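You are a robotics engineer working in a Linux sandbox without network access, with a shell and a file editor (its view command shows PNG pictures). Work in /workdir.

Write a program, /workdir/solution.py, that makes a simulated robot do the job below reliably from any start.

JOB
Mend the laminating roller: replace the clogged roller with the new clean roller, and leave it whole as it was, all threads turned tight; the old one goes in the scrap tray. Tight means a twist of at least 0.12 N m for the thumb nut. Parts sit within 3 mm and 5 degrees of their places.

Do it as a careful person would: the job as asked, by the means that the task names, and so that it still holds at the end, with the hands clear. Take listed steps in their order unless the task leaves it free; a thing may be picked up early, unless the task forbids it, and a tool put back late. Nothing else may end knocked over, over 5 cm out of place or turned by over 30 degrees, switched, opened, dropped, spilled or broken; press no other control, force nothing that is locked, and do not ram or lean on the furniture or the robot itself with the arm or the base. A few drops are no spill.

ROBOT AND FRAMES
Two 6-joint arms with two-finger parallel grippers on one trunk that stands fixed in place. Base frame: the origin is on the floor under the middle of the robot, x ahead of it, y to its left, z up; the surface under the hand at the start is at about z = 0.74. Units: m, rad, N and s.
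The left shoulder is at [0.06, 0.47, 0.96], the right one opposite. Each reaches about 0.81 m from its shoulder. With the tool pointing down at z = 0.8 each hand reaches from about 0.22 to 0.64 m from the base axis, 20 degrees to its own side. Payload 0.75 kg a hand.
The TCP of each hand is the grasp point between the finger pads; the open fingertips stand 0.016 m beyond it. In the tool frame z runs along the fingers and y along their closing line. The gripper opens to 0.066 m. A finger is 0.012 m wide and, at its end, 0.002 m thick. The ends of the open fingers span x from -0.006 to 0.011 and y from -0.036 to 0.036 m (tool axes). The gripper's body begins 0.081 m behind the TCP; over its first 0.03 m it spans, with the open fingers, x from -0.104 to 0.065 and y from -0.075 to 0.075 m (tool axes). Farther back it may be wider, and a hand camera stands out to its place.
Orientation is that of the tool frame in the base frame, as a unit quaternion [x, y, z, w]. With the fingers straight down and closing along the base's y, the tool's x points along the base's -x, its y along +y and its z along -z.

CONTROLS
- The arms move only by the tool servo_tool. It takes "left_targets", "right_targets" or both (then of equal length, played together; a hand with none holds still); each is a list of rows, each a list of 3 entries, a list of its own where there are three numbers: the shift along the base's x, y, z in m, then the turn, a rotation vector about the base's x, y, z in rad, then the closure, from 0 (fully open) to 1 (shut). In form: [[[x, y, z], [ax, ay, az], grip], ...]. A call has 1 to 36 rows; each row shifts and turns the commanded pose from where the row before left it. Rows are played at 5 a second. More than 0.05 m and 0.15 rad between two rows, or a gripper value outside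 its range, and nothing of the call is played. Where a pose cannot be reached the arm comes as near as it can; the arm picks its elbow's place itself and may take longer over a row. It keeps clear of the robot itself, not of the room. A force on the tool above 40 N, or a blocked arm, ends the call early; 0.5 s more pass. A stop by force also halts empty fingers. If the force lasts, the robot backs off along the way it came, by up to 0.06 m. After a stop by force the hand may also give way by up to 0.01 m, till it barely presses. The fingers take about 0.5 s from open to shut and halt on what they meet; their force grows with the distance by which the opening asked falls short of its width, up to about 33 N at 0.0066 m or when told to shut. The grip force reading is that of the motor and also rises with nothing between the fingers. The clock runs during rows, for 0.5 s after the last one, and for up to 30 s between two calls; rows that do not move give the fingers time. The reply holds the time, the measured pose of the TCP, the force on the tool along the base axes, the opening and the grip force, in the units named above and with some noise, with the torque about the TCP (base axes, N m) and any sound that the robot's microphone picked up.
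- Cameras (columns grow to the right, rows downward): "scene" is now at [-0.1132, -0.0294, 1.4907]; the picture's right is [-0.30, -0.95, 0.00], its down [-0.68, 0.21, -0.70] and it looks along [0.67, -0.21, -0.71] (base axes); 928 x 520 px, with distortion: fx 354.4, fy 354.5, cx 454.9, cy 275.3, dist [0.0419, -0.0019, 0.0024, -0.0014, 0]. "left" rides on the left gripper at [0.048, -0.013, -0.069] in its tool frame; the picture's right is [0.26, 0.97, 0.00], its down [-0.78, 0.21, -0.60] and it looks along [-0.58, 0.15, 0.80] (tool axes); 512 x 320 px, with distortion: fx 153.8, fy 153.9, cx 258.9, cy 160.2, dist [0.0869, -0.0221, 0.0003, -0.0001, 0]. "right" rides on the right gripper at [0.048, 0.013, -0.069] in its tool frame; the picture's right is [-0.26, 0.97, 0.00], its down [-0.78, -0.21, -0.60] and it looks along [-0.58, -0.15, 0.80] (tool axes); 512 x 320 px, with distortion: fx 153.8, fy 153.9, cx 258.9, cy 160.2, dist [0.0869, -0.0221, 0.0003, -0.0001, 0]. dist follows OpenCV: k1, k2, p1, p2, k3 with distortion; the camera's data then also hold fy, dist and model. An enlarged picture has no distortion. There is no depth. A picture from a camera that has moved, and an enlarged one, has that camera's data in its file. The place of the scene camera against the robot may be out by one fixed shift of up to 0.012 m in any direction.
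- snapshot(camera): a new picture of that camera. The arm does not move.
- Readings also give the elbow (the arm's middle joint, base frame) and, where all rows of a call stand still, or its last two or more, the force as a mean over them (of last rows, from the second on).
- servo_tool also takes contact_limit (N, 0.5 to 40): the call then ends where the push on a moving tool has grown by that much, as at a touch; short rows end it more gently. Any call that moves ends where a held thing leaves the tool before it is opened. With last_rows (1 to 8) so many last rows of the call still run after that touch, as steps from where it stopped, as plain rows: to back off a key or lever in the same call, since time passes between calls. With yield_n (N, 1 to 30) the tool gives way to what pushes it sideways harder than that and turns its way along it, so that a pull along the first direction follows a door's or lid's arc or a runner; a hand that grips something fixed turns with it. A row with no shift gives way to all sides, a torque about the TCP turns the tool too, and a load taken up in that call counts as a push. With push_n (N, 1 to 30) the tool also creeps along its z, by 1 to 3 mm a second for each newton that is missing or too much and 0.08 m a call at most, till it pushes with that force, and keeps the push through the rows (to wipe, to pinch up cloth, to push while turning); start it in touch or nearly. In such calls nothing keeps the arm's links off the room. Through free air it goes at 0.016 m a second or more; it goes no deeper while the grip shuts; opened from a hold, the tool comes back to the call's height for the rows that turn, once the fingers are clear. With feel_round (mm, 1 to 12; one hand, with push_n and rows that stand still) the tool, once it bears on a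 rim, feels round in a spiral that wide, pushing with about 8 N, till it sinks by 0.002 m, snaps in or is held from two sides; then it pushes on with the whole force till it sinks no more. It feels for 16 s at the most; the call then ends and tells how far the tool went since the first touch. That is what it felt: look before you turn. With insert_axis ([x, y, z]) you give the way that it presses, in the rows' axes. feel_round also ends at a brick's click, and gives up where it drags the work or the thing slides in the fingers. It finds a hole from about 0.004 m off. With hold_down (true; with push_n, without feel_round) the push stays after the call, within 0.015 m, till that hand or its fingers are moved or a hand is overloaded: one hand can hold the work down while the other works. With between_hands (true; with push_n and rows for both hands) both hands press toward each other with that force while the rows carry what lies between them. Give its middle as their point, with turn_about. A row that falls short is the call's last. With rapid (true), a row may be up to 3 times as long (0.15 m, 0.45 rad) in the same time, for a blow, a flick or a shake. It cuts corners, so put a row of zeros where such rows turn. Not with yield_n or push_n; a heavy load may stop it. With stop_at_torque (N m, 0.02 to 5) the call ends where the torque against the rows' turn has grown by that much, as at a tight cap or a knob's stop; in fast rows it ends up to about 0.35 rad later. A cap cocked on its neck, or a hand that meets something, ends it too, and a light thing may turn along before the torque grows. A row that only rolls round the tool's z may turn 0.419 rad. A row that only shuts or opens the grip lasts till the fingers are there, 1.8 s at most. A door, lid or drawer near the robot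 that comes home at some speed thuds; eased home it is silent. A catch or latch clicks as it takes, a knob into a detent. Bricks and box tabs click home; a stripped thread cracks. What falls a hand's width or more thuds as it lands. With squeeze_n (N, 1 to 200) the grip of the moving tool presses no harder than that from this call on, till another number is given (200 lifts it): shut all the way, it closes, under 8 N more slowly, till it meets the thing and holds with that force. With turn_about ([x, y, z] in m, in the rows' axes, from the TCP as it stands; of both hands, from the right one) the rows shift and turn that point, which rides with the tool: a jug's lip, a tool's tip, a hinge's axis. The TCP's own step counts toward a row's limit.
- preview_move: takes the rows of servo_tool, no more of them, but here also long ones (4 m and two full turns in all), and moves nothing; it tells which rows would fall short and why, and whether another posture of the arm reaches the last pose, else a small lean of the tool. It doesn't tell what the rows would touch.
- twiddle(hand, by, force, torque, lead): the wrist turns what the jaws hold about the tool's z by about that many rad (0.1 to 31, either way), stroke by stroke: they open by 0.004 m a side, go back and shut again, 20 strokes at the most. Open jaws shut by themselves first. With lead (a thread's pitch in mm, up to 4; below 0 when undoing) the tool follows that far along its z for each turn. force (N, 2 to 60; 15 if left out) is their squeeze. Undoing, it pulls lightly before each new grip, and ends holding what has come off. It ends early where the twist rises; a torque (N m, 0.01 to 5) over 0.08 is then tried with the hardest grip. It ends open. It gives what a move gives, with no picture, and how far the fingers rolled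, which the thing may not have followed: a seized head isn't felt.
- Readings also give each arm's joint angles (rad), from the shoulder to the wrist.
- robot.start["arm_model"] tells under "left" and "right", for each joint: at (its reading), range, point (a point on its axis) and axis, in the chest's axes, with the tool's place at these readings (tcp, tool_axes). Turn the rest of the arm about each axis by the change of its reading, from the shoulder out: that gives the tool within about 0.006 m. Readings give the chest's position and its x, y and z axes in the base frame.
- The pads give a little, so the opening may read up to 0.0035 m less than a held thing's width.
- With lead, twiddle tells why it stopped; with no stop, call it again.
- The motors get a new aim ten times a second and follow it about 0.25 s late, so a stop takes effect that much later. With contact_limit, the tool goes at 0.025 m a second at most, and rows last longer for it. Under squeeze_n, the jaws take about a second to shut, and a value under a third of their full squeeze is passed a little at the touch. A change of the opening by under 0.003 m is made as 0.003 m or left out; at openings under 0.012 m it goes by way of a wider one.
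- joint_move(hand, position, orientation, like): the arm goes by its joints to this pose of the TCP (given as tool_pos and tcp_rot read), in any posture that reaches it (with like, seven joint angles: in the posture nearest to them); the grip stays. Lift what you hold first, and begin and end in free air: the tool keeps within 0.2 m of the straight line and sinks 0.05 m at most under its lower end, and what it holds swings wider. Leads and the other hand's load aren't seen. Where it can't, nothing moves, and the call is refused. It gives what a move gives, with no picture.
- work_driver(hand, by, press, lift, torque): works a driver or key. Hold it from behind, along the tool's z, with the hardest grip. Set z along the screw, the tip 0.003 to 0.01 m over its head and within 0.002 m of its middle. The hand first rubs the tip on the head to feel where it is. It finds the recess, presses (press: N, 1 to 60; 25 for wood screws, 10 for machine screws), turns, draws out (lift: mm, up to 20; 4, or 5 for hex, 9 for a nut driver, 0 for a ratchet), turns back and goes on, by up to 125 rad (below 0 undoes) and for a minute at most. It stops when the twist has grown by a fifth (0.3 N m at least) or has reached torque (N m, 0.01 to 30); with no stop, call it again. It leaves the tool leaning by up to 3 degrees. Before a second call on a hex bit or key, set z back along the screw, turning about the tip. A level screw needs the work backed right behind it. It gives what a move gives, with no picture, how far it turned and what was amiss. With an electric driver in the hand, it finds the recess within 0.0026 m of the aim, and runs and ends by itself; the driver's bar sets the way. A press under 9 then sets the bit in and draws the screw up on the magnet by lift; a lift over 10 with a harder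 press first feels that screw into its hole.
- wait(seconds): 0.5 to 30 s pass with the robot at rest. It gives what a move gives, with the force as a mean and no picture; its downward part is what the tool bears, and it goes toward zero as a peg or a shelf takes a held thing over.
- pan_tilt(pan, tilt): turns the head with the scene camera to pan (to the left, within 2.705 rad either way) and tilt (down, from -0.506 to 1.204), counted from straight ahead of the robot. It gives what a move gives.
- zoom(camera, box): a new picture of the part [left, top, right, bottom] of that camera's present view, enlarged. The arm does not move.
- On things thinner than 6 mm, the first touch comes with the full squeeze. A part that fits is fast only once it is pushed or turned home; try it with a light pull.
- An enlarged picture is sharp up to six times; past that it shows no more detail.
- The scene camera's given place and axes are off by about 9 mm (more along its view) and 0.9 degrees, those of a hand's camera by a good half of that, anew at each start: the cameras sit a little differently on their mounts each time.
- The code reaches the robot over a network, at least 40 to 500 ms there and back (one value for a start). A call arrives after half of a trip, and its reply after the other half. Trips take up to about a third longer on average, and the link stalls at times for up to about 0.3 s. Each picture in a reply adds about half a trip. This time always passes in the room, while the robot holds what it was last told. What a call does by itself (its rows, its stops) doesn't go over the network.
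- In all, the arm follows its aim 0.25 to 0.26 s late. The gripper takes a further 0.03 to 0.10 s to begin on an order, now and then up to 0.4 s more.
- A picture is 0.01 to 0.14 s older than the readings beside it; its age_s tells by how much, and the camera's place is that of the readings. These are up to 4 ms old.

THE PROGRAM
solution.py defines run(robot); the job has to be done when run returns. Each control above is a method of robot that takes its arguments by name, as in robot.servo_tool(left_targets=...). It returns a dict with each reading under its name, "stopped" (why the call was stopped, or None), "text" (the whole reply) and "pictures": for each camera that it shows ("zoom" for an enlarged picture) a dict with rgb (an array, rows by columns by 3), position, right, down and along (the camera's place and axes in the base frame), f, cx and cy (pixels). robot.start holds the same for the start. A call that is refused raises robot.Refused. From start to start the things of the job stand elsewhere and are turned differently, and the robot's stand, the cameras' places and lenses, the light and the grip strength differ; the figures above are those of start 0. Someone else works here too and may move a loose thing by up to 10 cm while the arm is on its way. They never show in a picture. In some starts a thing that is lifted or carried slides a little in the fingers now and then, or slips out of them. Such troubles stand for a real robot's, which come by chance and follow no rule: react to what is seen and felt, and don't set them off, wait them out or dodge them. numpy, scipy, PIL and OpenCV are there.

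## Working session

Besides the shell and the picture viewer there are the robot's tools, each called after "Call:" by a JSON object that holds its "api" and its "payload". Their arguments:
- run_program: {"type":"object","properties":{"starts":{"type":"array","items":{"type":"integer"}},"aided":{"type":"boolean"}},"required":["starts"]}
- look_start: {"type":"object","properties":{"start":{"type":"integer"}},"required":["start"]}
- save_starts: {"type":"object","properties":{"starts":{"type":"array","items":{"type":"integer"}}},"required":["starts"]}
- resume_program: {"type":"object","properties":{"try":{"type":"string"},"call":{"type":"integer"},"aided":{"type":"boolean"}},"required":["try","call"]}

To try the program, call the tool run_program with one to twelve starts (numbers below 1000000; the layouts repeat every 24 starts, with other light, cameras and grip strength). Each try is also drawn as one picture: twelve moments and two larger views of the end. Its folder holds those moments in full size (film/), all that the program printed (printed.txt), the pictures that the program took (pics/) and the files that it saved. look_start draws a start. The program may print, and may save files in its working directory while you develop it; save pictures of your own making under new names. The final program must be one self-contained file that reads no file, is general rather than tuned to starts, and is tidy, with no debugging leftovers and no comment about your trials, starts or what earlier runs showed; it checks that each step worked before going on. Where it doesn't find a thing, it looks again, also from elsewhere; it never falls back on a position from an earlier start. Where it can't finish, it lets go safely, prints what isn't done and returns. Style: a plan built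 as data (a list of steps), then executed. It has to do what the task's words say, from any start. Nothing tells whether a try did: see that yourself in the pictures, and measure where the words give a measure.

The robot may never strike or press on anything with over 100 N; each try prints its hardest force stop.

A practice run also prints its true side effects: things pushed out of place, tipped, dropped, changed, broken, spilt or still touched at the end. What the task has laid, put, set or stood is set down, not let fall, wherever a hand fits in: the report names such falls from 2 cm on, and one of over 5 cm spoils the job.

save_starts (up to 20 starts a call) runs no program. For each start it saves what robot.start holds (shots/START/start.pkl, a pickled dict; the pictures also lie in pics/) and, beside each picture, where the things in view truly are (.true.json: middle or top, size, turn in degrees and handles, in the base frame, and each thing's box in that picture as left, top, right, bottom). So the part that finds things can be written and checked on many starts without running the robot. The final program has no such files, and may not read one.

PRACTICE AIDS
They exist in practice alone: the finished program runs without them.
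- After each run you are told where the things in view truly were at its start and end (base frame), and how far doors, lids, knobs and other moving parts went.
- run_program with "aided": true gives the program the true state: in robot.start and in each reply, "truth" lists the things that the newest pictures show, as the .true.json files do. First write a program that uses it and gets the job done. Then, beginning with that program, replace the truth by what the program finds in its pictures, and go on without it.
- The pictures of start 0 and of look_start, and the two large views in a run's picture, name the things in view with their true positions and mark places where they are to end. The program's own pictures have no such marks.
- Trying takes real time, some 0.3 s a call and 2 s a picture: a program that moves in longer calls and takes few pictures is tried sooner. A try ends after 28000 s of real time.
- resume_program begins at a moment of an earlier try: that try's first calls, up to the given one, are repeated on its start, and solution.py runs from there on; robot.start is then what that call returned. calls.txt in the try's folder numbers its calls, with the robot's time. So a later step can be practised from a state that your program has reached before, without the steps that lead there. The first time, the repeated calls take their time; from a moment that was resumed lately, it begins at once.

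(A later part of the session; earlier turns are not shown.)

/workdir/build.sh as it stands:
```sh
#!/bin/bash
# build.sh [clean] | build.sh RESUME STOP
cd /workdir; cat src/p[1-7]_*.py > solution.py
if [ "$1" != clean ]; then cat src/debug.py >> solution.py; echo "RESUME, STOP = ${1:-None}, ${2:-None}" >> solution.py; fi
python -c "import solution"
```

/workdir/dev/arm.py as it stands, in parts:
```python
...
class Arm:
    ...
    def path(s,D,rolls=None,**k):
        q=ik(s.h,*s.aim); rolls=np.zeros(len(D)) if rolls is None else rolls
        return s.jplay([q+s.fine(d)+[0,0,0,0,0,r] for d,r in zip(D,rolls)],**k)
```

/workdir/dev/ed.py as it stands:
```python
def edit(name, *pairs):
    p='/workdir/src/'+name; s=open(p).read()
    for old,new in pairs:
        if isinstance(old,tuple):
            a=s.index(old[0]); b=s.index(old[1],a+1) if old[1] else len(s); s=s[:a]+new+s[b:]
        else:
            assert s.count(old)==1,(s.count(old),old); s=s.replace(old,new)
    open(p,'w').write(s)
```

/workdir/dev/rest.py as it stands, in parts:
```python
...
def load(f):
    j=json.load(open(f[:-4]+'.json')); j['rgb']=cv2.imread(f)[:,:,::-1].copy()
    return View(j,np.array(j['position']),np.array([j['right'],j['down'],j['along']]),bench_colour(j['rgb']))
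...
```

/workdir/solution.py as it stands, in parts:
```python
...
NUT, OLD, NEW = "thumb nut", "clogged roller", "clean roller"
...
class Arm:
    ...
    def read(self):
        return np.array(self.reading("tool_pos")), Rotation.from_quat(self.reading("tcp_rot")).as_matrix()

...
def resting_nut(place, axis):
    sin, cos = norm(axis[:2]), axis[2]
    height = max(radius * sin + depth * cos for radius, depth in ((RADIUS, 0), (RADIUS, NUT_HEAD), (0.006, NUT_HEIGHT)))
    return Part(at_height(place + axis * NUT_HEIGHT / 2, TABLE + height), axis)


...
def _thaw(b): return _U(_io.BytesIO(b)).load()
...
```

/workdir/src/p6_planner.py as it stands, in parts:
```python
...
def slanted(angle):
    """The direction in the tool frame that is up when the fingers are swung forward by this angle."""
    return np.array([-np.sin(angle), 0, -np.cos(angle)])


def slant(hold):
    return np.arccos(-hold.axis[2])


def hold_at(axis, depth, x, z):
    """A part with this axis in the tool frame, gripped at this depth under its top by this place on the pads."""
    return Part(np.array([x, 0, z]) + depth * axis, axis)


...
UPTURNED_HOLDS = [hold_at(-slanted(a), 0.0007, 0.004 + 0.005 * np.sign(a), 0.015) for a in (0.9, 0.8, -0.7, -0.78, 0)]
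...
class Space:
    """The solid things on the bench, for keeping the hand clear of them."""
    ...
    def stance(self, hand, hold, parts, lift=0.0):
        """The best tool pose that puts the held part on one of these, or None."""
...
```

```bash
cd /workdir && cat src/p4_arm.py src/p5_room.py
```

```text
# ------------------------------------------------------------------- the arms

PLAY = np.array([0.006, 0.014, 0.003, 0.002, 0.002, 0.004])     # what friction costs each joint, in rad
WRIST_JOINTS = [2, 3, 4, 5]                                     # these have little play
POSE_WEIGHTS = np.r_[[1 / 0.0002] * 3, [1 / 0.01] * 3]
OPEN, AJAR, SHUT = 0.28, 0.45, 1.0


class Link:
    """The robot's controls, with its newest readings."""

    def __init__(self, robot):
        self.robot, self.state = robot, robot.start

    def __call__(self, control, **arguments):
        try:
            reply = getattr(self.robot, control)(**arguments)
        except self.robot.Refused as refusal:
            raise Trouble(f"{control} was refused: {refusal}") from None
        if "left_tool_pos" in reply:
            self.state = reply
        return reply

    def zoom(self, camera, pixels, size, most):
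        """An enlarged picture that takes in these pixels."""
        half = size * np.clip(np.max(np.ptp(pixels, axis=0) / size), 1 / most, 1) / 2
        middle = np.clip((pixels.min(0) + pixels.max(0)) / 2, half, size - half)
        box = np.round(np.r_[middle - half, middle + half]).astype(int).tolist()
        return self("zoom", camera=camera, box=box)["pictures"]["zoom"]


class Arm:
    """One arm.  Its poses are the motors' readings, set upright by the lean that its camera has seen."""

    def __init__(self, link, hand):
        self.link, self.hand, self.eye = link, hand, Eye(link, hand)
        self.rest = SHOULDER[hand] + [0.27, 0, 0.16]
        self.parked = False
        self.aim = self.read()          # the pose last commanded
        self.closure = 0.0
        self.sag = np.zeros(6)          # the joints' readings less their commands
        self.lean = np.zeros(3)         # from the read to the true tool axes, seen along the arm
        self.offset = np.zeros(3)       # where this hand reads a place, less where the room has it
        self.load = self.hold = None    # the name of what it carries, and how that lies in the tool frame

    def reading(self, name):
        return self.link.state[f"{self.hand}_{name}"]

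    def read(self):
        return np.array(self.reading("tool_pos")), Rotation.from_quat(self.reading("tcp_rot")).as_matrix()

    def joints(self):
        return inverse(self.hand, *self.read())

    def bearing(self, pos):
        out = pos - SHOULDER[self.hand]
        return np.arctan2(out[1], out[0])

    def upright(self, pos):
        return turn(turn_z(self.bearing(pos)) @ self.lean)

    def pose(self):
        pos, rot = self.read()
        return pos, self.upright(pos) @ rot

    def as_read(self, pos, rot):
        return pos, within_reach(self.hand, pos, self.upright(pos).T @ rot)

    def plumb(self, axis):
        """Learn the lean from an axis in the tool frame that is truly vertical."""
        pos, rot = self.read()
        self.lean = turn_z(-self.bearing(pos)) @ turn_vector(turn_between(rot @ axis, Z))

    def park(self):
        """Go to the rest pose by the joints, which also makes the commanded pose known again."""
        pos, rot = self.read()
        rot = tool(0) if rot[2, 2] > -0.9 else rot
        ways = [(self.rest, tool(0))]
        if pos[2] < 1.06 and norm(level(pos - self.rest)) > 0.05:
            ways.insert(0, (at_height(pos, 1.08), within_reach(self.hand, at_height(pos, 1.08), rot)))
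        for pos, rot in ways:
            reply = self.link("joint_move", hand=self.hand, position=pos.tolist(),
                              orientation=Rotation.from_matrix(rot).as_quat().tolist())
            if reply["stopped"]:
                self.aim = self.read()
                raise Trouble(reply["stopped"])
            self.aim = pos, rot
        self.sag = self.joints() - inverse(self.hand, *self.aim)
        self.parked = True

    def play(self, poses, **options):
        """Command these poses one after another."""
        self.parked = False
        for first in range(0, len(poses), 36):
            rows, aim = [], self.aim
            for pos, rot in poses[first:first + 36]:
                rows.append([(pos - aim[0]).tolist(), turn_vector(rot @ aim[1].T).tolist(), self.closure])
                aim = pos, rot
            reply = self.link("servo_tool", **{self.hand + "_targets": rows}, **options)
            self.aim = self.read() if reply["stopped"] else aim
            if self.load and self.reading("gripper_width") < 0.012:
                raise Trouble(f"the {self.load} slipped out of the fingers")
            if reply["stopped"]:
                raise Trouble(reply["stopped"])

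    def play_joints(self, path):
        poses, last = [], inverse(self.hand, *self.aim)
        for q in path:
            (p0, r0), (p1, r1) = forward(self.hand, last), forward(self.hand, q)
            count = int(max(norm(p1 - p0) / 0.04, norm(turn_vector(r1 @ r0.T)) / 0.125)) + 1
            poses += [forward(self.hand, last + (q - last) * (i + 1) / count) for i in range(count)]
            last = q
        self.play(poses)

    def follow(self, poses, learn=True):
        """Follow poses given as read, leading each joint by its play, and end with the joints relaxed."""
        path = np.array([inverse(self.hand, *self.aim)] + [inverse(self.hand, *pose) - self.sag for pose in poses])
        lead = np.clip(np.diff(path, axis=0) / 0.0005, -1, 1) * PLAY
        self.play_joints([*(path[1:] + lead), path[-1] + lead[-1], path[-1] + lead[-1], path[-1]])
        if learn:
            self.sag = self.joints() - path[-1]

    def line(self, start, end, step=0.02):
        """Poses on the straight line between two poses given as read, eased at both ends."""
        (p0, r0), (p1, r1) = start, end
        q0, q1 = inverse(self.hand, p0, r0), inverse(self.hand, p1, r1)
        swing = turn_vector(r1 @ r0.T)
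        by_joints = norm(swing) > 0.3 or abs(q1[5] - q0[5]) > 1.5
        count = int(max(norm(p1 - p0) / step, norm(swing) / 0.085, np.abs(q1 - q0).max() / 0.085)) + 2
        poses = []
        for t in np.arange(1, count + 1) / count:
            t -= 0.4 * np.sin(2 * np.pi * t) / (2 * np.pi)
            pos = p0 + (p1 - p0) * t
            rot = forward(self.hand, q0 + (q1 - q0) * t)[1] if by_joints else turn(swing * t) @ r0
            poses.append((pos, within_reach(self.hand, pos, rot)))
        return poses

    def expected(self):
        return forward(self.hand, inverse(self.hand, *self.aim) + self.sag)

    def move(self, pos, rot, step=0.02, learn=True):
        self.follow(self.line(self.expected(), self.as_read(pos, rot), step), learn)

    def joint_step(self, error, joints):
        slope = jacobian(self.hand, self.joints())
        step = np.zeros(6)
        step[joints] = np.linalg.lstsq(slope[:, joints] * POSE_WEIGHTS[:, None], error * POSE_WEIGHTS, rcond=None)[0]
        return step, norm((slope @ step - error)[3:])

    def settle(self, pos, rot, within=0.001):
        """Creep up on a pose, by the elbow and wrist alone where they can do it."""
        pos, rot = self.as_read(pos, rot)
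        wiggle = np.r_[0, 0, 0, 0, 0, 0.05]
        for _ in range(12):
            now, axes = self.read()
            error = np.r_[pos - now, turn_vector(rot @ axes.T)]
            if norm(error[:2]) < within and abs(error[2]) < 0.0015 and norm(error[3:]) < 0.02:
                break
            for more in ([], [0], [1], [0, 1]):
                step, slant = self.joint_step(error, more + WRIST_JOINTS)
                if slant < 0.015:
                    break
            q = inverse(self.hand, *self.aim) + step * (0.8 if norm(error[:3]) > 0.003 else 0.55)
            kick = q + 0.75 * np.clip(step / 0.001, -1, 1) * PLAY
            self.play_joints([kick + wiggle, kick - wiggle] + [kick] * bool(more) + [q])
        self.sag = self.joints() - inverse(self.hand, *self.aim)

    def nudge(self, shift):
        """A short shift by the elbow and wrist alone."""
        step = self.joint_step(np.r_[shift, 0, 0, 0], WRIST_JOINTS)[0]
        q = inverse(self.hand, *self.aim)
        self.play_joints([q + step / 2, q + step])

    def push(self, shift):
        """Shift the command, whether or not the hand can follow."""
        pos, rot = self.aim
        self.play([(pos + shift * t, rot) for t in (0.33, 0.66, 1, 1, 1)])

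    def roll(self, angle, advance=0.0):
        """Turn about the tool's z, going forward along it by advance."""
        pos, rot = self.aim
        count = int(abs(angle) / 0.4) + 1
        self.play([(pos + rot[:, 2] * advance * t, rot @ turn_z(angle * t)) for t in np.arange(1, count + 1) / count])

    def jaws(self, closure):
        if closure < SHUT:
            self.load = None
        self.closure = closure
        self.play([self.aim] * 4)

    def gripping(self):
        return self.closure == SHUT and 0.018 < self.reading("gripper_width") < 0.029


# ------------------------------------------------------------------ the bench

Box = namedtuple("Box", "middle yaw size")      # stands on the bench; size is length, width, height
STAND = np.array([0.070, 0.060, 0.012])
LEAFLET_LEAN = 0.36                             # how far the leaflet recedes for each metre of height
LEAFLET_TOP = 1.01
CELLS = grid(np.arange(0.15, 0.8, 0.01), span(0.55, 0.01), [TABLE])


def standing(place, length, floor=TABLE):
    return Part(at_height(place, floor + length), Z)


def lying(middle, yaw, length, floor=TABLE):
    return Part(at_height(middle, floor + RADIUS) + heading(yaw) * length / 2, heading(yaw))


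def resting_nut(place, axis):
    sin, cos = norm(axis[:2]), axis[2]
    height = max(radius * sin + depth * cos for radius, depth in ((RADIUS, 0), (RADIUS, NUT_HEAD), (0.006, NUT_HEIGHT)))
    return Part(at_height(place + axis * NUT_HEIGHT / 2, TABLE + height), axis)


class Room:
    """Where things are on the bench, as the scene camera shows them."""

    def __init__(self):
        self.axle = self.handle = self.leaflet = self.tray = self.stand = None
        self.parts = {}                                 # name -> Part, for those not in a hand
        self.mounted = set()                            # those that are on the axle
        self.green = np.zeros(len(CELLS), bool)         # cells last seen as bare bench
        self.bench = np.empty((0, 1, 2), np.float32)    # the bench's outline
        self.shunned = []                               # places where setting down has failed
        self.view = None

    def search(self, evidence, shape, width, yaws=(0,), allowed=lambda place: True):
        """The best score, place and yaw of the solid shape(place, yaw) in the evidence."""
        view = self.view
        level_z = shape(np.zeros(3), 0).mean(0)[2]
        pixels = int(width * view.scale(view.on_level(np.array(view.hidden.shape[::-1]) / 2, level_z)))
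        blobs = cv2.blur(evidence, (pixels, pixels)) - 0.5 * cv2.blur(evidence, (3 * pixels, 3 * pixels))
        best, tried = (-1.0, None, 0.0), 0
        for _ in range(40):
            _, peak, _, seed = cv2.minMaxLoc(blobs)
            if peak < 0 or tried == 6:
                break
            cv2.circle(blobs, seed, pixels, -2, -1)
            place = view.on_level(np.array(seed), level_z)
            if not allowed(place):
                continue
            tried += 1
            step = np.pi / len(yaws)
            options = yaws
            for reach in (int(0.04 * view.scale(place)), 8, 4):
                (score, shift), yaw = max(((view.match(evidence, shape(place, a), reach), a) for a in options),
                                          key=lambda found: found[0][0])
                place = view.on_level(view.project(place) + shift, level_z)
                step /= 3
                options = yaw + span(2 * step, step) if len(yaws) > 1 else yaws
            if score > best[0] and allowed(place):
                best = (score, place, yaw)
        return best

    def find_frame(self):
        """Find the axle by the clogged roller and its nut, and the way the handle runs from it."""
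        view = self.view
        brass = view.evidence("brass")

        def has_nut(place):
            return view.match(brass, cylinder(standing(place, NUT_TOP - TABLE), 0.01), 25)[0] > 0.4

        score, place, _ = self.search(view.evidence("resin", "brass"),
                                      lambda p, _: cylinder(standing(p, NUT_TOP - TABLE), NUT_TOP - SEAT), 0.024)
        if score < 0.5 or not has_nut(place):
            raise Trouble("the laminating roller is not in view")
        self.axle = at_height(place, 0)
        red = view.evidence("red")
        self.handle = max(span(np.pi, 0.03), key=lambda a: view.match(
            red, cylinder(Part(self.axle + 0.19 * heading(a) + 0.802 * Z, heading(a)), 0.115), 2)[0])
        self.mount(NUT)
        self.mount(OLD)

    def find_leaflet(self):
        """Find the foot line of the leaflet, which stands behind the work."""
        view = self.view
        paper = view.evidence("paper")
        lines = grid(self.axle[0] + np.arange(0.06, 0.35, 0.003), span(0.4, 0.02))
        normals = np.array([heading(a) for a in lines[:, 1]])
        feet = np.c_[lines[:, 0], np.full(len(lines), self.axle[1]), np.full(len(lines), TABLE)]
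        points = feet[:, None] + span(0.15, 0.005)[None, :, None] * np.cross(Z, normals)[:, None]
        scores = sum(view.sample(paper, view.project(points + d * normals[:, None])).mean(1) * np.sign(d)
                     for d in (-0.03, -0.015, -0.004, 0.004, 0.015, 0.03)) / 6
        best = np.argmax(scores)
        if scores[best] > 0.35:
            self.leaflet = (feet[best], normals[best])

    def find_bench(self):
        view = self.view
        pixels = view.project(CELLS)
        bare = view.sample(cv2.erode(view.evidence("bench"), np.ones((5, 5))), pixels) > 0
        self.green = np.where(view.shows(pixels), bare, self.green)
        corners = CELLS[self.green][:, None, :2].astype(np.float32)
        self.bench = cv2.convexHull(np.vstack([self.bench, corners]))

    def left_edge(self):
        return self.bench[..., 1].max()

    def on_bench(self, place):
        if self.leaflet and (place - self.leaflet[0]) @ self.leaflet[1] > 0:
            return False
        return cv2.pointPolygonTest(self.bench, (float(place[0]), float(place[1])), True) > -0.01

    def in_tray(self, place):
        return self.tray is not None and all(
            np.abs(turn_z(-self.tray.yaw) @ (place - self.tray.middle))[:2] < TRAY[:2] / 2 - 0.005)

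    def find_box(self, colour, size, width):
        score, place, yaw = self.search(self.view.evidence(colour), lambda p, a: block(p, a, size), width,
                                        np.arange(12) * np.pi / 12, self.on_bench)
        return Box(at_height(place, TABLE), yaw, size) if score > 0.4 else None

    def shows_bore(self, part):
        """How plainly a dark hole shows in the middle of the part's top, from 0 to 1."""
        centres = part.top + grid(span(0.004, 0.001), span(0.003, 0.001), [0])
        ring = np.array([np.zeros(3)] + [0.007 * heading(a) for a in np.arange(8) * np.pi / 4])
        shades = self.view.sample(self.view.image, self.view.project(centres[:, None] + ring)).mean(2)
        return np.clip((np.percentile(shades[:, 1:], 25, axis=1) - shades[:, 0]).max() / 0.1, 0, 1)

    def find_part(self, name):
        """A loose part, standing or lying, or None."""
        colour, length = KINDS[name]
        evidence = self.view.evidence(colour)
        score, place, _ = self.search(evidence, lambda p, _: cylinder(standing(p, length), length), 0.02,
                                      allowed=self.on_bench)
        up = standing(place, length) if score > 0.4 else None
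        if name == NUT:
            return up and resting_nut(place, self.parts[NUT].axis if NUT in self.parts else Z)
        flat, middle, yaw = self.search(evidence, lambda p, a: cylinder(lying(p, a, length), length), 0.02,
                                        np.arange(12) * np.pi / 12, self.on_bench)
        if up and score + 0.2 * self.shows_bore(up) > flat + 0.1:
            return up
        return lying(middle, yaw, length) if flat > 0.4 else up

    def on_axle(self, name):
        """Whether the picture shows this part on the axle."""
        colour, length = KINDS[name]
        seat = self.seat(name)
        return self.view.match(self.view.evidence(colour), cylinder(seat, length),
                               int(0.008 * self.view.scale(seat.top)))[0] > 0.5

    def seat(self, name):
        return Part(self.axle + NUT_TOP * Z, Z) if name == NUT else standing(self.axle, ROLLER_LENGTH, SEAT)

    def mount(self, name):
        self.mounted.add(name)
        self.parts[name] = self.seat(name)

    def forget(self, name):
        self.mounted.discard(name)
        self.parts.pop(name, None)

    def shift(self, by):
        self.axle = self.axle + by
        self.bench = self.bench + by[:2].astype(np.float32)
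        self.parts = {name: moved(part, by) for name, part in self.parts.items()}
        self.leaflet = self.leaflet and (self.leaflet[0] + by, self.leaflet[1])
        self.tray, self.stand = (box and box._replace(middle=box.middle + by) for box in (self.tray, self.stand))

    def update(self, view, held=None):
        """Take in a new picture.  What it does not show keeps its last place; the names seen are returned."""
        self.view = view
        if self.axle is None:
            self.find_frame()
        self.find_bench()
        self.find_leaflet()
        for name in self.mounted:
            view.hide(cylinder(self.parts[name], KINDS[name].length), 2)
        self.tray = self.find_box("tray", TRAY, 0.09) or self.tray
        self.stand = self.find_box("resin", STAND, 0.05) or self.stand
        if self.stand:
            view.hide(block(*self.stand), 2)
        seen = set(self.mounted)
        for name in set(KINDS) - self.mounted - {held}:
            part = self.find_part(name)
            if part:
                self.parts[name] = part
                seen.add(name)
        return seen
```

```bash
cd /workdir && cat src/p6_planner.py src/debug.py; tail -3 solution.py
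```

```text
# ------------------------------------------------------------------- planning

def lattice(x, y, z):
    """Points all over the faces of a box given in millimetres."""
    axes = [np.linspace(a, b, int((b - a) / 16) + 2) for a, b in (x, y, z)]
    points = grid(*axes)
    return points[np.any((points == points.min(0)) | (points == points.max(0)), 1)] / 1000


def finger_points():
    sections = [(15, -1, 9, 2), (3, -5, 11, 7), (-10, -9, 15, 13), (-25, -14, 20, 17), (-42, -20, 25, 22),
                (-60, -25, 31, 22)]
    return np.array([[x, side * (24 + y), z] for z, back, front, thick in sections
                     for x, y, side in product((back, front), (0, thick), (-1, 1))]) / 1000


FINGER_POINTS = finger_points()
BODY_POINTS = np.vstack([lattice((-33, 33), (-76, 76), (-108, -78)), lattice((44, 67), (-24, 24), (-98, -74)),
                         lattice((-112, -60), (-22, 22), (-143, -102)), lattice((-35, 35), (-35, 35), (-235, -108))])
HAND_POINTS = np.vstack([FINGER_POINTS, BODY_POINTS])
# Wire, handle and vice as boxes, in mm from the axle: along the handle, across it, and their height.
FRAME = [(0, 46, -3, 3, 21), (41, 76, -3, 3, 67), (75, 190, -12, 12, 75), (108, 162, -28, 30, 80),
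         (110, 162, -50, 0, 66), (92, 176, -62, 50, 16), (120, 150, -85, 0, 42), (95, 185, -82, -70, 40)]
DECK = Box(np.zeros(3), 0, (0.34, 1.3, 0.095))      # the robot's own, which carries its arms
TRANSIT = 0.93      # the TCP's least height between two places of work

Stance = namedtuple("Stance", "score pos rot part")


def slanted(angle):
    """The direction in the tool frame that is up when the fingers are swung forward by this angle."""
    return np.array([-np.sin(angle), 0, -np.cos(angle)])


def slant(hold):
    return np.arccos(-hold.axis[2])


def hold_at(axis, depth, x, z):
    """A part with this axis in the tool frame, gripped at this depth under its top by this place on the pads."""
    return Part(np.array([x, 0, z]) + depth * axis, axis)


STANDING_HOLDS = [hold_at(slanted(a), 0.030, 0.002, 0.002) for a in (0.6, 0.45, 0.75, 0.9)]
CRAMPED_HOLDS = [hold_at(slanted(a), 0.016, 0.002, 0.008) for a in (0.1, 0.35, 0.6, 0.85, 1.05)]
LYING_HOLDS = [hold_at(slanted(a), 0.018, 0.002, 0.008) for a in (1.05, 1.2, 0.9)]
LYING_HOLDS += [hold_at(slanted(a), depth, 0.002, 0.011) for a in (1.2, 1.4, 1.6, 1.8) for depth in (0.015, 0.037, 0.06)]
TURNING_HOLD = hold_at(-Z, 0.004, 0.001, 0.008)         # the nut near the wrist's axis
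NUT_HOLDS = [hold_at(slanted(a), 0.004, 0.0028, 0.008)
             for a in (0, 0.3, -0.3, 0.55, -0.55, 0.72, -0.72, 0.88, -0.88, 1.2, -1.2, 1.57, -1.57)]
UPTURNED_HOLDS = [hold_at(-slanted(a), 0.0007, 0.004 + 0.005 * np.sign(a), 0.015) for a in (0.9, 0.8, -0.7, -0.78, 0)]


def holds_for(name, part):
    if name == NUT:
        return UPTURNED_HOLDS if part.axis[2] < -0.8 else NUT_HOLDS
    return STANDING_HOLDS + CRAMPED_HOLDS if is_standing(part) else LYING_HOLDS


def alike(hold, other, angle):
    return hold.axis @ other.axis > np.cos(angle) and norm(hold.top - other.top) < 0.004 + 0.04 * angle


def is_standing(part):
    return part.axis[2] > 0.8


def frame(axis, side):
    side = unit(side - (side @ axis) * axis)
    return np.c_[axis, side, np.cross(axis, side)]


def pose_for(hold, part, side):
    """The tool pose in which the held part lies on this one, with the jaws closing along side."""
    rot = frame(part.axis, side) @ frame(hold.axis, Y).T
    return part.top - rot @ hold.top, rot


def way_out(rot):
    """From a grip to the place where the hand waits and looks."""
    return 0.035 * Z - rot[:, 2] * (0.015 + 0.045 * min(norm(rot[:2, 2]), 0.56))


class Space:
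    """The solid things on the bench, for keeping the hand clear of them."""

    def __init__(self, room, without=(), at_axle=False):
        boxes = [DECK]
        for start, end, right, left, top in FRAME if at_axle else FRAME + [(-13, 13, -13, 13, 120)]:
            middle = room.axle + turn_z(room.handle) @ [start + end, right + left, 0] / 2000
            boxes.append(Box(middle, room.handle, np.array([end - start, left - right, top]) / 1000))
        if room.tray:
            middle, yaw, size = room.tray
            for wall in ([1, 0, 0], [-1, 0, 0], [0, 1, 0], [0, -1, 0]):
                boxes.append(Box(middle + turn_z(yaw) @ (wall * size / 2), yaw, np.where(wall, 0.004, size)))
        if room.stand:
            boxes += [room.stand, Box(room.stand.middle, 0, (0.008, 0.008, 0.031))]
        for name, part in room.parts.items():
            if name not in without and name not in room.mounted:
                length = KINDS[name].length
                size = (0.025, 0.025, length + 0.004) if is_standing(part) else (max(length, 0.025), 0.025, 0.028)
                boxes.append(Box(below_top(part, length / 2), np.arctan2(part.axis[1], part.axis[0]), size))
        # Whatever stands beyond the bench's left edge is taken to be as tall as a tool chest.
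        boxes.append(Box(np.array([room.axle[0] + 0.35, room.left_edge() + 0.34, 0]), 0, (1.0, 0.6, 0.23)))
        self.middles = np.array([box.middle[:2] for box in boxes])
        self.turns = np.array([turn_z(box.yaw)[:2, :2] for box in boxes])
        self.sizes = np.array([box.size for box in boxes])
        self.leaflet = room.leaflet

    def distances(self, points):
        local = np.abs((points[None, :, :2] - self.middles[:, None]) @ self.turns) - self.sizes[:, None, :2] / 2
        over = points[None, :, 2] - TABLE - self.sizes[:, 2:]
        nearest = np.sqrt((np.maximum(local, 0) ** 2).sum(2) + np.maximum(over, 0) ** 2).min(0)
        if self.leaflet:
            ahead = (self.leaflet[0] - points) @ self.leaflet[1] + LEAFLET_LEAN * (points[:, 2] - TABLE)
            nearest = np.minimum(nearest, np.maximum(ahead, points[:, 2] - LEAFLET_TOP))
        return nearest

    def clearance(self, pos, rot):
        points = pos + HAND_POINTS @ rot.T
        heights = points[:, 2] - TABLE
        heights[:len(FINGER_POINTS)] *= 6       # fingertips have to come close to the bench
        return min(self.distances(points).min(), heights.min())

    def rate(self, hand, pos, rot, lift=0.0):
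        """How good a pose is for gripping or setting down, or None where it will not do."""
        waiting = pos + way_out(rot)
        stretch = max(norm(wrist(hand, p, rot)) for p in (pos, pos + lift * Z))
        q = inverse(hand, pos, rot)
        if stretch > WRIST_REACH - 0.006 or abs(q[3]) > 1.7 or not 0.35 < q[4] < 1.95 or abs(q[5]) > 2.7:
            return None
        room = min(self.clearance(p, rot) for p in (pos, waiting, at_height(waiting, TRANSIT)))
        if room < 0.003:
            return None
        return (2 * min(room / 0.025, 1) - 0.6 * q[3] ** 2 - 0.1 * q[5] ** 2
                - 25 * max(stretch - 0.57, 0) - 2 * max(0.6 - q[4], 0))

    def stance(self, hand, hold, parts, lift=0.0):
        """The best tool pose that puts the held part on one of these, or None."""
        found = []
        for rank, part in enumerate(parts):
            if abs(part.axis[2]) > 0.8:
                sides = [heading(a) for a in np.arange(32) * np.pi / 16]
            else:
                flat = unit(np.cross(Z, part.axis))
                sides = [turn(part.axis * a) @ flat * sign for a in (0, 0.15, -0.15, 0.28, -0.28) for sign in (1, -1)]
            for side in sides:
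                pos, rot = pose_for(hold, part, side)
                score = self.rate(hand, pos, rot, lift) if rot[2, 2] < 0 else None
                if score is not None:
                    found.append(Stance(score - 0.03 * rank - 3 * abs(side[2]), pos, rot, part))
        return max(found, key=lambda stance: stance.score, default=None)


def ends_of(name, part):
    """The ways in which a part can be taken: a lying roller has two ends that may become its top."""
    if name == NUT or is_standing(part):
        return [part]
    return [part, Part(below_top(part, ROLLER_LENGTH), -part.axis)]


def free_spots(room, name, side):
    """Places where a part can stand on bare bench, those in front of the axle first."""
    green = room.green.reshape(len(np.unique(CELLS[:, 0])), -1).astype(np.uint8)
    spots = CELLS.reshape(*green.shape, 3)[::2, ::2][cv2.erode(green, np.ones((7, 7)))[::2, ::2] > 0]
    spots = spots[Space(room, without=[name]).distances(spots) > 0.045]
    for place in room.shunned:
        spots = spots[norm(level(spots - place), axis=1) > 0.04]
    order = np.argsort(norm(level(spots - room.axle) - [-0.1, 0.03 * side, 0], axis=1))
    return [standing(spot, KINDS[name].length) for spot in spots[order[:60]]]


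def tray_spots(room, upright):
    """Places in the tray for a roller, standing or lying, the middle first."""
    middle, yaw, _ = room.tray
    steps = [(0, 0), (0.02, 0), (-0.02, 0), (0, 0.012), (0, -0.012)]
    if upright:
        return [standing(middle + turn_z(yaw) @ [x, y, 0], ROLLER_LENGTH, TRAY_FLOOR) for x, y in steps]
    return [lying(middle, yaw + a, ROLLER_LENGTH, TRAY_FLOOR) for a in (0, np.pi, 0.4, -0.4, np.pi + 0.4, np.pi - 0.4)]




# ======================================================================= DEBUG
import pickle as _pk, time as _time, traceback as _tb, sys as _sys
np.set_printoptions(precision=1, suppress=True, linewidth=200)
_S = dict(calls=0, fits=0, log=None, job=None)
def _log(*a):
    if _S['log'] is None: _S['log'] = open('log.txt', 'w')
    print(*a, file=_S['log'], flush=True)
def _say(*a):
    print(*a); _log('##', *a)
_call = Link.__call__
def _c(self, control, **k):
    r = _call(self, control, **k); _S['calls'] += 1
    h = 'left' if 'left_targets' in k else 'right' if 'right_targets' in k else k.get('hand')
    if h:
        f = [x.name for x in _tb.extract_stack()[:-1] if x.name not in ('play', 'play_joints', 'follow', '_w', '<lambda>')][-2:]
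        _log(_S['calls'], '%.0f' % r['clock'], h[0], '/'.join(f), np.array(r[h+'_tool_pos'])*1000, 'F', r[h+'_ft_force'], 'Mz', r[h+'_moment'][2], 'w', r[h+'_gripper_width'], r['stopped'] or '',
             [l for l in r['text'].split('\n') if any(w in l for w in ('sound', 'heard', 'crack', 'thud', 'click'))] or '')
    return r
Link.__call__ = _c
_meas = Eye.measure; _view = Eye.view; _fit = fit_outline
def _v(self, *a, **k):
    v = _view(self, *a, **k); _S.setdefault('views', []).append(v); return v
Eye.view = _v
def fit_outline(*a):
    r = _fit(*a); _S.setdefault('agree', {})[r[0].top.tobytes()] = r[1]; return r
def _m(self, looks, guess, doubt, **k):
    _S['views'] = []; _S['agree'] = {}; r = _meas(self, looks, guess, doubt, **k); _S['fits'] += 1; n = _S['fits']
    _pk.dump(dict(pics=[dict(rgb=v.rgb, f=v.f, cx=v.centre[0], cy=v.centre[1]) for v in _S['views']], place=self.place, axes=self.axes, bench=self.bench, hand=self.hand,
                  width=self.width(), colours=looks.colours, whole=looks is WHOLE_NUT, guess=tuple(guess), doubt=doubt, k=k, r=r and tuple(r)), open(f'fit{n:03d}.pkl', 'wb'))
    _log('  fit', n, looks.colours, 'off', r and (r.top-guess.top)*1000, 'top', r and r.top*1000, 'axis', r and r.axis*57.3, 'foot', r and below_top(r, .075 if looks.length > .01 else .014)*1000, 'agree %.2f' % (_S['agree'].get(r.top.tobytes(), 0) if r else 0))
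    return r
Eye.measure = _m
_rest = Eye.nut_at_rest; _bf = best_fit
def best_fit(*a):
    r = _bf(*a); _S.setdefault('merits', []).append('%.2f' % r[0]); return r
def _r(self, middle, up, doubt):
    _S['views'] = []; _S['merits'] = []; r = _rest(self, middle, up, doubt); _S['fits'] += 1; n = _S['fits']
    _pk.dump(dict(pics=[dict(rgb=v.rgb, f=v.f, cx=v.centre[0], cy=v.centre[1]) for v in _S['views']], place=self.place, axes=self.axes, bench=self.bench, hand=self.hand,
                  width=self.width(), colours=('brass',), whole=True, middle=middle, up=up, doubt=doubt, r=r and tuple(r)), open(f'fit{n:03d}.pkl', 'wb'))
    _log('  rest', n, _S['merits'], r and ((below_top(r, .004)-middle)*1000, 'tilt %.0f' % (57.3*np.arccos(np.clip(r.axis@up, -1, 1)))))
    return r
Eye.nut_at_rest = _r
_cal = Eye.calibrate
def _k(self):
    _cal(self); _log('  calib', self.hand, '%.2f' % self.trust, self.place*1000)
Eye.calibrate = _k
_upd = Room.update
def _u(self, view, held=None):
    _S['looks'] = _S.get('looks', 0)+1
    _pk.dump(dict(rgb=view.rgb, f=view.f, cx=view.centre[0], cy=view.centre[1], place=view.place, axes=view.axes, bench=view.bench, hidden=view.hidden.copy()), open(f"look{_S['looks']:02d}.pkl", 'wb'))
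    r = _upd(self, view, held)
    _log('  look', _S['looks'], 'axle', self.axle[:2]*1000, 'tray', self.tray and self.tray.middle[:2]*1000, 'stand', self.stand and self.stand.middle[:2]*1000,
         {n[:5]+('' if n in r else '?'): (below_top(p, KINDS[n].length/2)*1000).round().tolist() for n, p in self.parts.items() if n not in self.mounted})
    return r
Room.update = _u
def _wrap(name, show):
    f = getattr(Job, name)
    def _w(self, *a, **k):
        _log('>', name); r = f(self, *a, **k); m = show(self, a, r)
        if m: _log('  <', name, *m)
        return r
    setattr(Job, name, _w)
_wrap('sight', lambda s, a, r: r and (r.top*1000, 'lean', a[0].lean*57.3))
_wrap('feel_down', lambda s, a, r: ('aim', a[1]*1000, 'touch', None if r is None else (r-a[1])*1000, 'end', (a[0].pose()[0]-a[1])*1000))
_wrap('lower', lambda s, a, r: ('above %.1f' % (r*1000),))
_wrap('grip', lambda s, a, r: (a[0].hand, a[1], 'tilt %.2f' % np.arctan2(-a[2].axis[0], -a[2].axis[2]), 'axis', a[3].part.axis*57.3, 'ok' if r else 'REPLAN', 'score %.2f' % a[3].score, 'q', a[0].joints()*57.3, 'offset', a[0].offset*1000))
_fd = Job.feel_down
def _f(self, *a): _S['hops'] = _S.get('hops', 0)+1; return _fd(self, *a)
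Job.feel_down = _f
_feed = Job.feed
def _fe(self, arm, tip, *a):
    _S['hops'] = 0; _feed(self, arm, tip, *a)
    _say('  fed', arm.load, 'hops', _S['hops'], 'foot-tip', (below_top(moved(arm.hold, *arm.pose()), KINDS[arm.load].length)-tip)*1000)
Job.feed = _fe
def attempt(action, job):
    try:
        action(job); return True
    except Trouble as t:
        _say('TROUBLE in', action.__name__, 'call', _S['calls'], ':', t); return False
    except Exception:
        _say('EXCEPTION', _tb.format_exc()[-900:]); return False
def run(robot):
    t0 = _time.time(); first = 0
    if RESUME:
        d = _pk.load(open('/workdir/runs/%s/step%d.pkl' % RESUME[:2], 'rb')); first = RESUME[1]
        job = _thaw(d['job']); job.link.robot = robot; _S['calls'] = d['calls']
        if len(RESUME) > 2:
            job.link.state = robot.start
            for a in job.arms: a.load = None; a.closure = OPEN; a.park()
            job.room.forget(RESUME[2])
    else: job = Job(robot)
    for index, (title, action) in list(enumerate(PLAN))[first:]:
        job.link.robot = None; _pk.dump(dict(job=_freeze(job), calls=_S['calls']), open(f'step{index}.pkl', 'wb')); job.link.robot = robot
        _log('#### step', index, title, 'call', _S['calls'])
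        if index == STOP: return
        try: ok = carry_out(action, job)
        except Exception: _say(_tb.format_exc()); return
        if not ok:
            carry_out(Job.give_up, job); _say('NOT DONE', title); return
    _say('DONE', 'calls', _S['calls'], 'sim %.0f' % job.link.state['clock'], 'real %.0f' % (_time.time()-t0))
import io as _io
class _P(_pk.Pickler):
    def persistent_id(self, o):
        return o.__name__ if isinstance(o, type) and globals().get(o.__name__) is o and o.__module__ == Job.__module__ else None
class _U(_pk.Unpickler):
    def persistent_load(self, n): return globals()[n]
def _freeze(o):
    b = _io.BytesIO(); _P(b).dump(o); return b.getvalue()
def _thaw(b): return _U(_io.BytesIO(b)).load()
    b = _io.BytesIO(); _P(b).dump(o); return b.getvalue()
def _thaw(b): return _U(_io.BytesIO(b)).load()
RESUME, STOP = ('028_start83',6,NUT), None
```

Call:
{"api": "resume_program", "payload": {"try": "028_start83", "call": 328}}

```text
start 83: the program ran to its end; ended at 645 s after 18 calls; force stops 0; side effects: none; picture: runs/032_start83/film.png
truly, at the start (base frame, m): clean roller middle [0.575, -0.006, 0.777], turned -114.0 degrees; thumb nut middle [0.425, -0.03, 0.853], turned -90.0 degrees; clogged roller middle [0.425, -0.03, 0.807], turned -90.0 degrees; scrap top [0.35, 0.09, 0.744], turned -90.0 degrees; scrap tray middle [0.35, 0.09, 0.756], turned -90.0 degrees; roller stand middle [0.515, 0.09, 0.755], turned -90.0 degrees; silicone cup middle [0.305, -0.49, 0.77], turned -90.0 degrees; roller leaflet middle [0.723, -0.033, 0.873], turned -90.0 degrees; gasket middle [0.465, -0.455, 0.749], turned -90.0 degrees
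truly, at the end (base frame, m): clean roller middle [0.425, -0.03, 0.807], turned -149.0 degrees; thumb nut middle [0.409, 0.002, 0.747], turned -129.0 degrees; clogged roller middle [0.355, 0.093, 0.781], turned -168.0 degrees; scrap top [0.349, 0.091, 0.744], turned -89.0 degrees; rag middle [0.569, 0.599, 0.963], its own corners [[0.404, 0.768, 0.964], [0.401, 0.445, 0.963], [0.724, 0.436, 0.964], [0.727, 0.76, 0.963]], 100% lying open; top tool chest drawer middle [0.469, 0.65, 0.872], slid to 0.0 (shut 0.0, open 0.375); silicone cup middle [0.305, -0.49, 0.77], turned -90.0 degrees; vacuum gauge middle [0.303, -0.635, 0.776], turned -90.0 degrees; gasket middle [0.465, -0.455, 0.749], turned -90.0 degrees; second tool chest drawer middle [0.469, 0.65, 0.779], slid to 0.0 (shut 0.0, open 0.375); vacuum pot middle [0.46, -0.66, 0.782], turned -90.0 degrees; fittings board middle [0.303, -0.72, 0.749], turned -90.0 degrees
truly, parts that move: top tool chest drawer slides from 0 (shut) to 375 (open) mm: 0 at the start, 0 to 0 on the way, 0 at the end; second tool chest drawer slides from 0 (shut) to 375 (open) mm: 0 at the start, 0 to 0 on the way, 0 at the end
TROUBLE in screw_nut_on call 239 : no hand can get at the thumb nut
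TROUBLE in screw_nut_on call 246 : no hand can get at the thumb nut
TROUBLE in screw_nut_on call 247 : no hand can get at the thumb nut
TROUBLE in screw_nut_on call 248 : no hand can get at the thumb nut
TROUBLE in screw_nut_on call 249 : no hand can get at the thumb nut
NOT DONE screw the thumb nut on and tighten it
```

View /workdir/runs/032_start83/film.png

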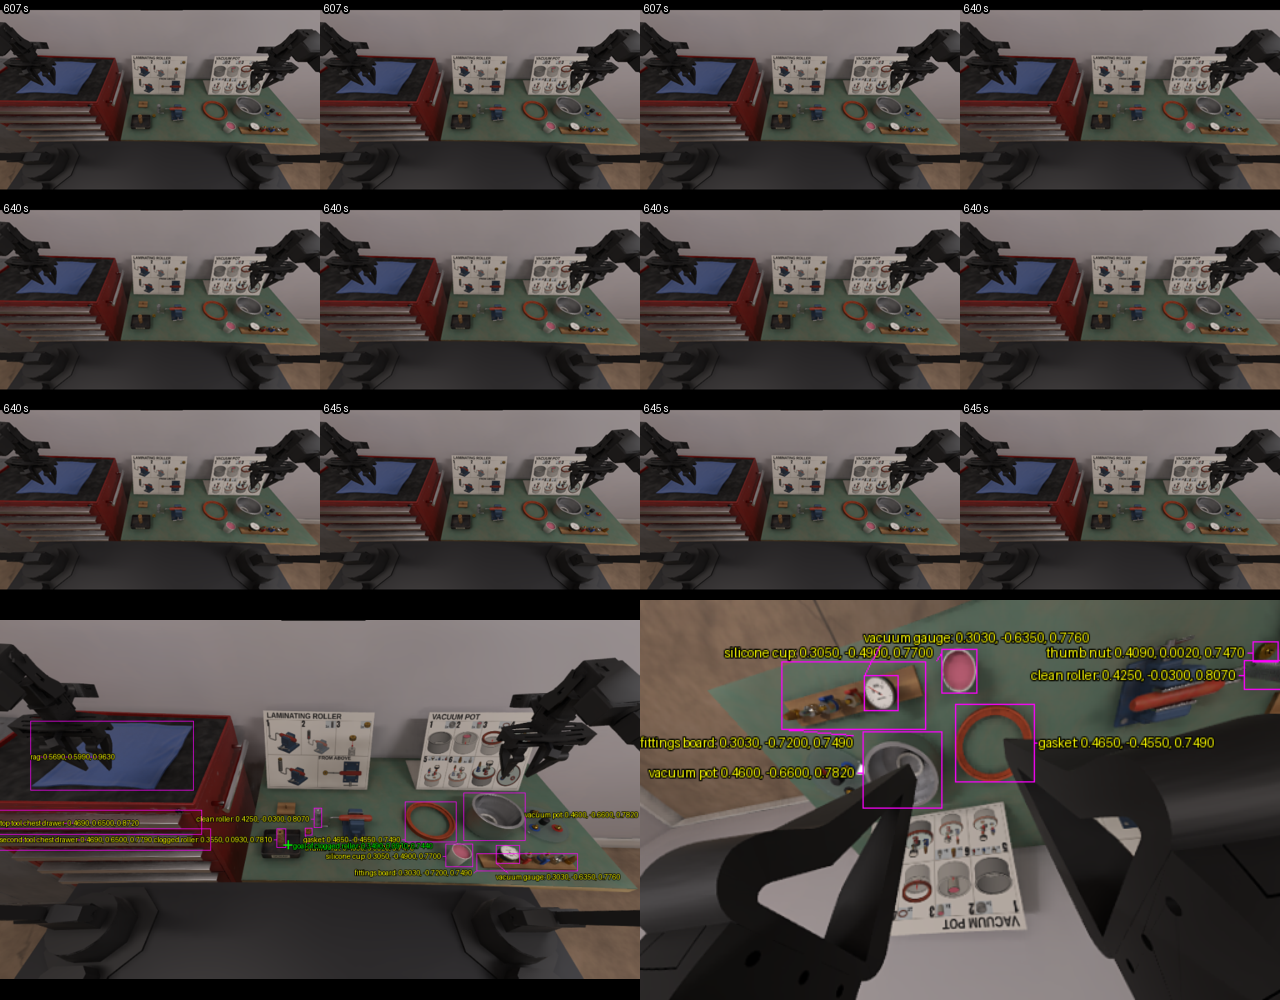

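```bash
cd /workdir && cat runs/032_start83/log.txt | cut -c1-220; ls runs/032_start83 runs/032_start83/pics
```

```text
232 609 l run/park [ 330.   470.3 1115.7] F [-0.1, 0.6, 0.1] Mz 0.0 w 0.047  
233 609 r run/park [ 330.9 -471.  1116.1] F [0.6, -0.7, 1.4] Mz 0.03 w 0.048  
#### step 6 screw the thumb nut on and tighten it call 233
  look 1 axle [425.4 -31.4] tray [354.9  90.8] stand [518.6  88.3] {'clogg': [361.0, 93.0, 778.0], 'thumb': [409.0, 2.0, 747.0]}
> grip
235 612 l grip/jaws [ 330.   470.3 1115.7] F [0.9, -0.4, 0.2] Mz 0.02 w 0.047  
236 619 l travel/move [407.3  13.3 918.8] F [1.2, -1.6, -0.6] Mz -0.03 w 0.047  
237 622 l travel/move [408.1   9.7 821.7] F [-0.9, 0.5, -0.6] Mz 0.04 w 0.047  
  rest 1 ['1.24', '1.11', '0.92', '1.18'] (array([-0.9,  0.5, -0. ]), 'tilt 180')
  < grip left thumb nut tilt 0.30 axis [ 0.   0.  57.3] REPLAN score 0.24 q [-49.9  44.7  68.4 -11.   53.8  45.8] offset [-2.   1.7 -2.6]
  look 2 axle [425.4 -31.4] tray [356.7  91.7] stand [518.6  88.3] {'clogg': [360.0, 93.0, 778.0], 'thumb?': [409.0, 2.0, 747.0]}
## TROUBLE in screw_nut_on call 239 : no hand can get at the thumb nut
240 628 l let_go/jaws [408.2   9.6 821.8] F [-0.2, 0.5, -0.7] Mz 0.01 w 0.047  
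241 630 l let_go/move [406.7  20.5 880.6] F [-2.4, 2.2, -1.7] Mz -0.02 w 0.047  
242 632 l travel/move [406.8  20.1 930.1] F [-1.0, 0.8, -1.4] Mz 0.02 w 0.047  
243 638 l travel/move [ 326.1  469.3 1125.4] F [-2.3, 1.1, -2.7] Mz -0.08 w 0.047  
244 640 l travel/move [ 333.8  469.2 1116.4] F [1.6, 1.2, 0.4] Mz 0.01 w 0.047  
245 641 l park/park [ 332.4  469.6 1116.2] F [2.0, -0.2, 2.2] Mz 0.09 w 0.047  
  look 3 axle [425.4 -31.4] tray [354.9  90.8] stand [518.6  88.3] {'clogg': [361.0, 93.0, 778.0], 'thumb': [409.0, 2.0, 747.0]}
## TROUBLE in screw_nut_on call 246 : no hand can get at the thumb nut
  look 4 axle [425.4 -31.4] tray [355.8  90.8] stand [518.6  88.3] {'clogg': [361.0, 93.0, 778.0], 'thumb': [409.0, 2.0, 747.0]}
## TROUBLE in screw_nut_on call 247 : no hand can get at the thumb nut
  look 5 axle [425.4 -31.4] tray [354.9  90.8] stand [518.6  88.3] {'clogg': [361.0, 93.0, 778.0], 'thumb': [409.0, 2.0, 747.0]}
## TROUBLE in screw_nut_on call 248 : no hand can get at the thumb nut
  look 6 axle [425.4 -31.4] tray [355.8  90.8] stand [518.6  88.3] {'clogg': [361.0, 93.0, 778.0], 'thumb': [409.0, 2.0, 747.0]}
## TROUBLE in screw_nut_on call 249 : no hand can get at the thumb nut
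## NOT DONE screw the thumb nut on and tighten it
runs/032_start83:
calls.txt
film
film.png
fit001.pkl
log.txt
look01.pkl
look02.pkl
look03.pkl
look04.pkl
look05.pkl
look06.pkl
pics
printed.txt
solution.py
step6.pkl

runs/032_start83/pics:
377_zoom.json
377_zoom.png
381_zoom.json
381_zoom.png
382_zoom.json
382_zoom.png
390_zoom.json
390_zoom.png
391_zoom.json
391_zoom.png
392_zoom.json
392_zoom.png
393_zoom.json
393_zoom.png
```

```bash
cd /workdir && cat > /tmp/t.py <<'E'
exec(open('dev/ed.py').read())
edit('p6_planner.py',("""UPTURNED_HOLDS = [hold_at(-slanted(a), 0.0007, 0.004 + 0.005 * np.sign(a), 0.015) for a in (0.9, 0.8, -0.7, -0.78, 0)]
""","""UPTURNED_HOLDS = [hold_at(-slanted(a), 0.0007, 0.004 + 0.005 * np.sign(a), 0.015) for a in (0.9, 0.8, -0.7, -0.78)]
UPTURNED_HOLDS += [hold_at(-slanted(a), 0.002, 0.004 + 0.008 * a, 0.015) for a in (0, 0.3, -0.3, 0.55, -0.55)]
"""))
E
python /tmp/t.py && ./build.sh "('028_start83',6,NUT)" None && cat > /tmp/t2.py <<'E'
import sys,pickle; sys.path.insert(0,'/workdir')
import solution as S
from solution import *
d=pickle.load(open('runs/032_start83/step6.pkl','rb')); job=S._thaw(d['job'])
room=job.room
room.parts[NUT]=resting_nut(np.array([.409,.002,0]),-Z)
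sp=Space(room,without=[NUT])
for arm in job.arms:
  for h in UPTURNED_HOLDS:
    st=sp.stance(arm.hand,h,[room.parts[NUT]])
    print(arm.hand, '%.2f'%np.arctan2(h.axis[0],h.axis[2]), 'slant %.2f'%slant(h), st and '%.2f'%st.score)
E
python /tmp/t2.py
```

```text
left 0.90 slant 2.24 None
left 0.80 slant 2.34 None
left -0.70 slant 2.44 None
left -0.78 slant 2.36 None
left 0.00 slant 3.14 None
left 0.30 slant 2.84 0.27
left -0.30 slant 2.84 None
left 0.55 slant 2.59 None
left -0.55 slant 2.59 None
right 0.90 slant 2.24 None
right 0.80 slant 2.34 None
right -0.70 slant 2.44 None
right -0.78 slant 2.36 None
right 0.00 slant 3.14 None
right 0.30 slant 2.84 -0.47
right -0.30 slant 2.84 None
right 0.55 slant 2.59 None
right -0.55 slant 2.59 None
```

Call:
{"api": "resume_program", "payload": {"try": "028_start83", "call": 328}}

```text
start 83: the program ran to its end; ended at 1266 s after 420 calls; force stops 0; side effects: none; picture: runs/033_start83/film.png
truly, at the start (base frame, m): clean roller middle [0.575, -0.006, 0.777], turned -114.0 degrees; thumb nut middle [0.425, -0.03, 0.853], turned -90.0 degrees; clogged roller middle [0.425, -0.03, 0.807], turned -90.0 degrees; scrap top [0.35, 0.09, 0.744], turned -90.0 degrees; scrap tray middle [0.35, 0.09, 0.756], turned -90.0 degrees; roller stand middle [0.515, 0.09, 0.755], turned -90.0 degrees; silicone cup middle [0.305, -0.49, 0.77], turned -90.0 degrees; roller leaflet middle [0.723, -0.033, 0.873], turned -90.0 degrees; gasket middle [0.465, -0.455, 0.749], turned -90.0 degrees
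truly, at the end (base frame, m): clean roller middle [0.425, -0.03, 0.807], turned -149.0 degrees; thumb nut middle [0.425, -0.03, 0.853], turned 121.0 degrees; clogged roller middle [0.35, 0.087, 0.781], turned -167.0 degrees; scrap top [0.345, 0.085, 0.744], turned -89.0 degrees; rag middle [0.569, 0.599, 0.963], its own corners [[0.404, 0.768, 0.964], [0.401, 0.445, 0.963], [0.724, 0.436, 0.964], [0.727, 0.76, 0.963]], 100% lying open; top tool chest drawer middle [0.469, 0.65, 0.872], slid to 0.0 (shut 0.0, open 0.375); silicone cup middle [0.305, -0.49, 0.77], turned -90.0 degrees; vacuum gauge middle [0.303, -0.635, 0.776], turned -90.0 degrees; gasket middle [0.465, -0.455, 0.749], turned -90.0 degrees; second tool chest drawer middle [0.469, 0.65, 0.779], slid to 0.0 (shut 0.0, open 0.375); vacuum pot middle [0.46, -0.66, 0.782], turned -90.0 degrees; fittings board middle [0.303, -0.72, 0.749], turned -90.0 degrees
truly, parts that move: top tool chest drawer slides from 0 (shut) to 375 (open) mm: 0 at the start, 0 to 0 on the way, 0 at the end; second tool chest drawer slides from 0 (shut) to 375 (open) mm: 0 at the start, 0 to 0 on the way, 0 at the end
  fed thumb nut hops 2 foot-tip [-1.1 -0.5 -7.6]
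DONE calls 651 sim 1266 real 1019
```

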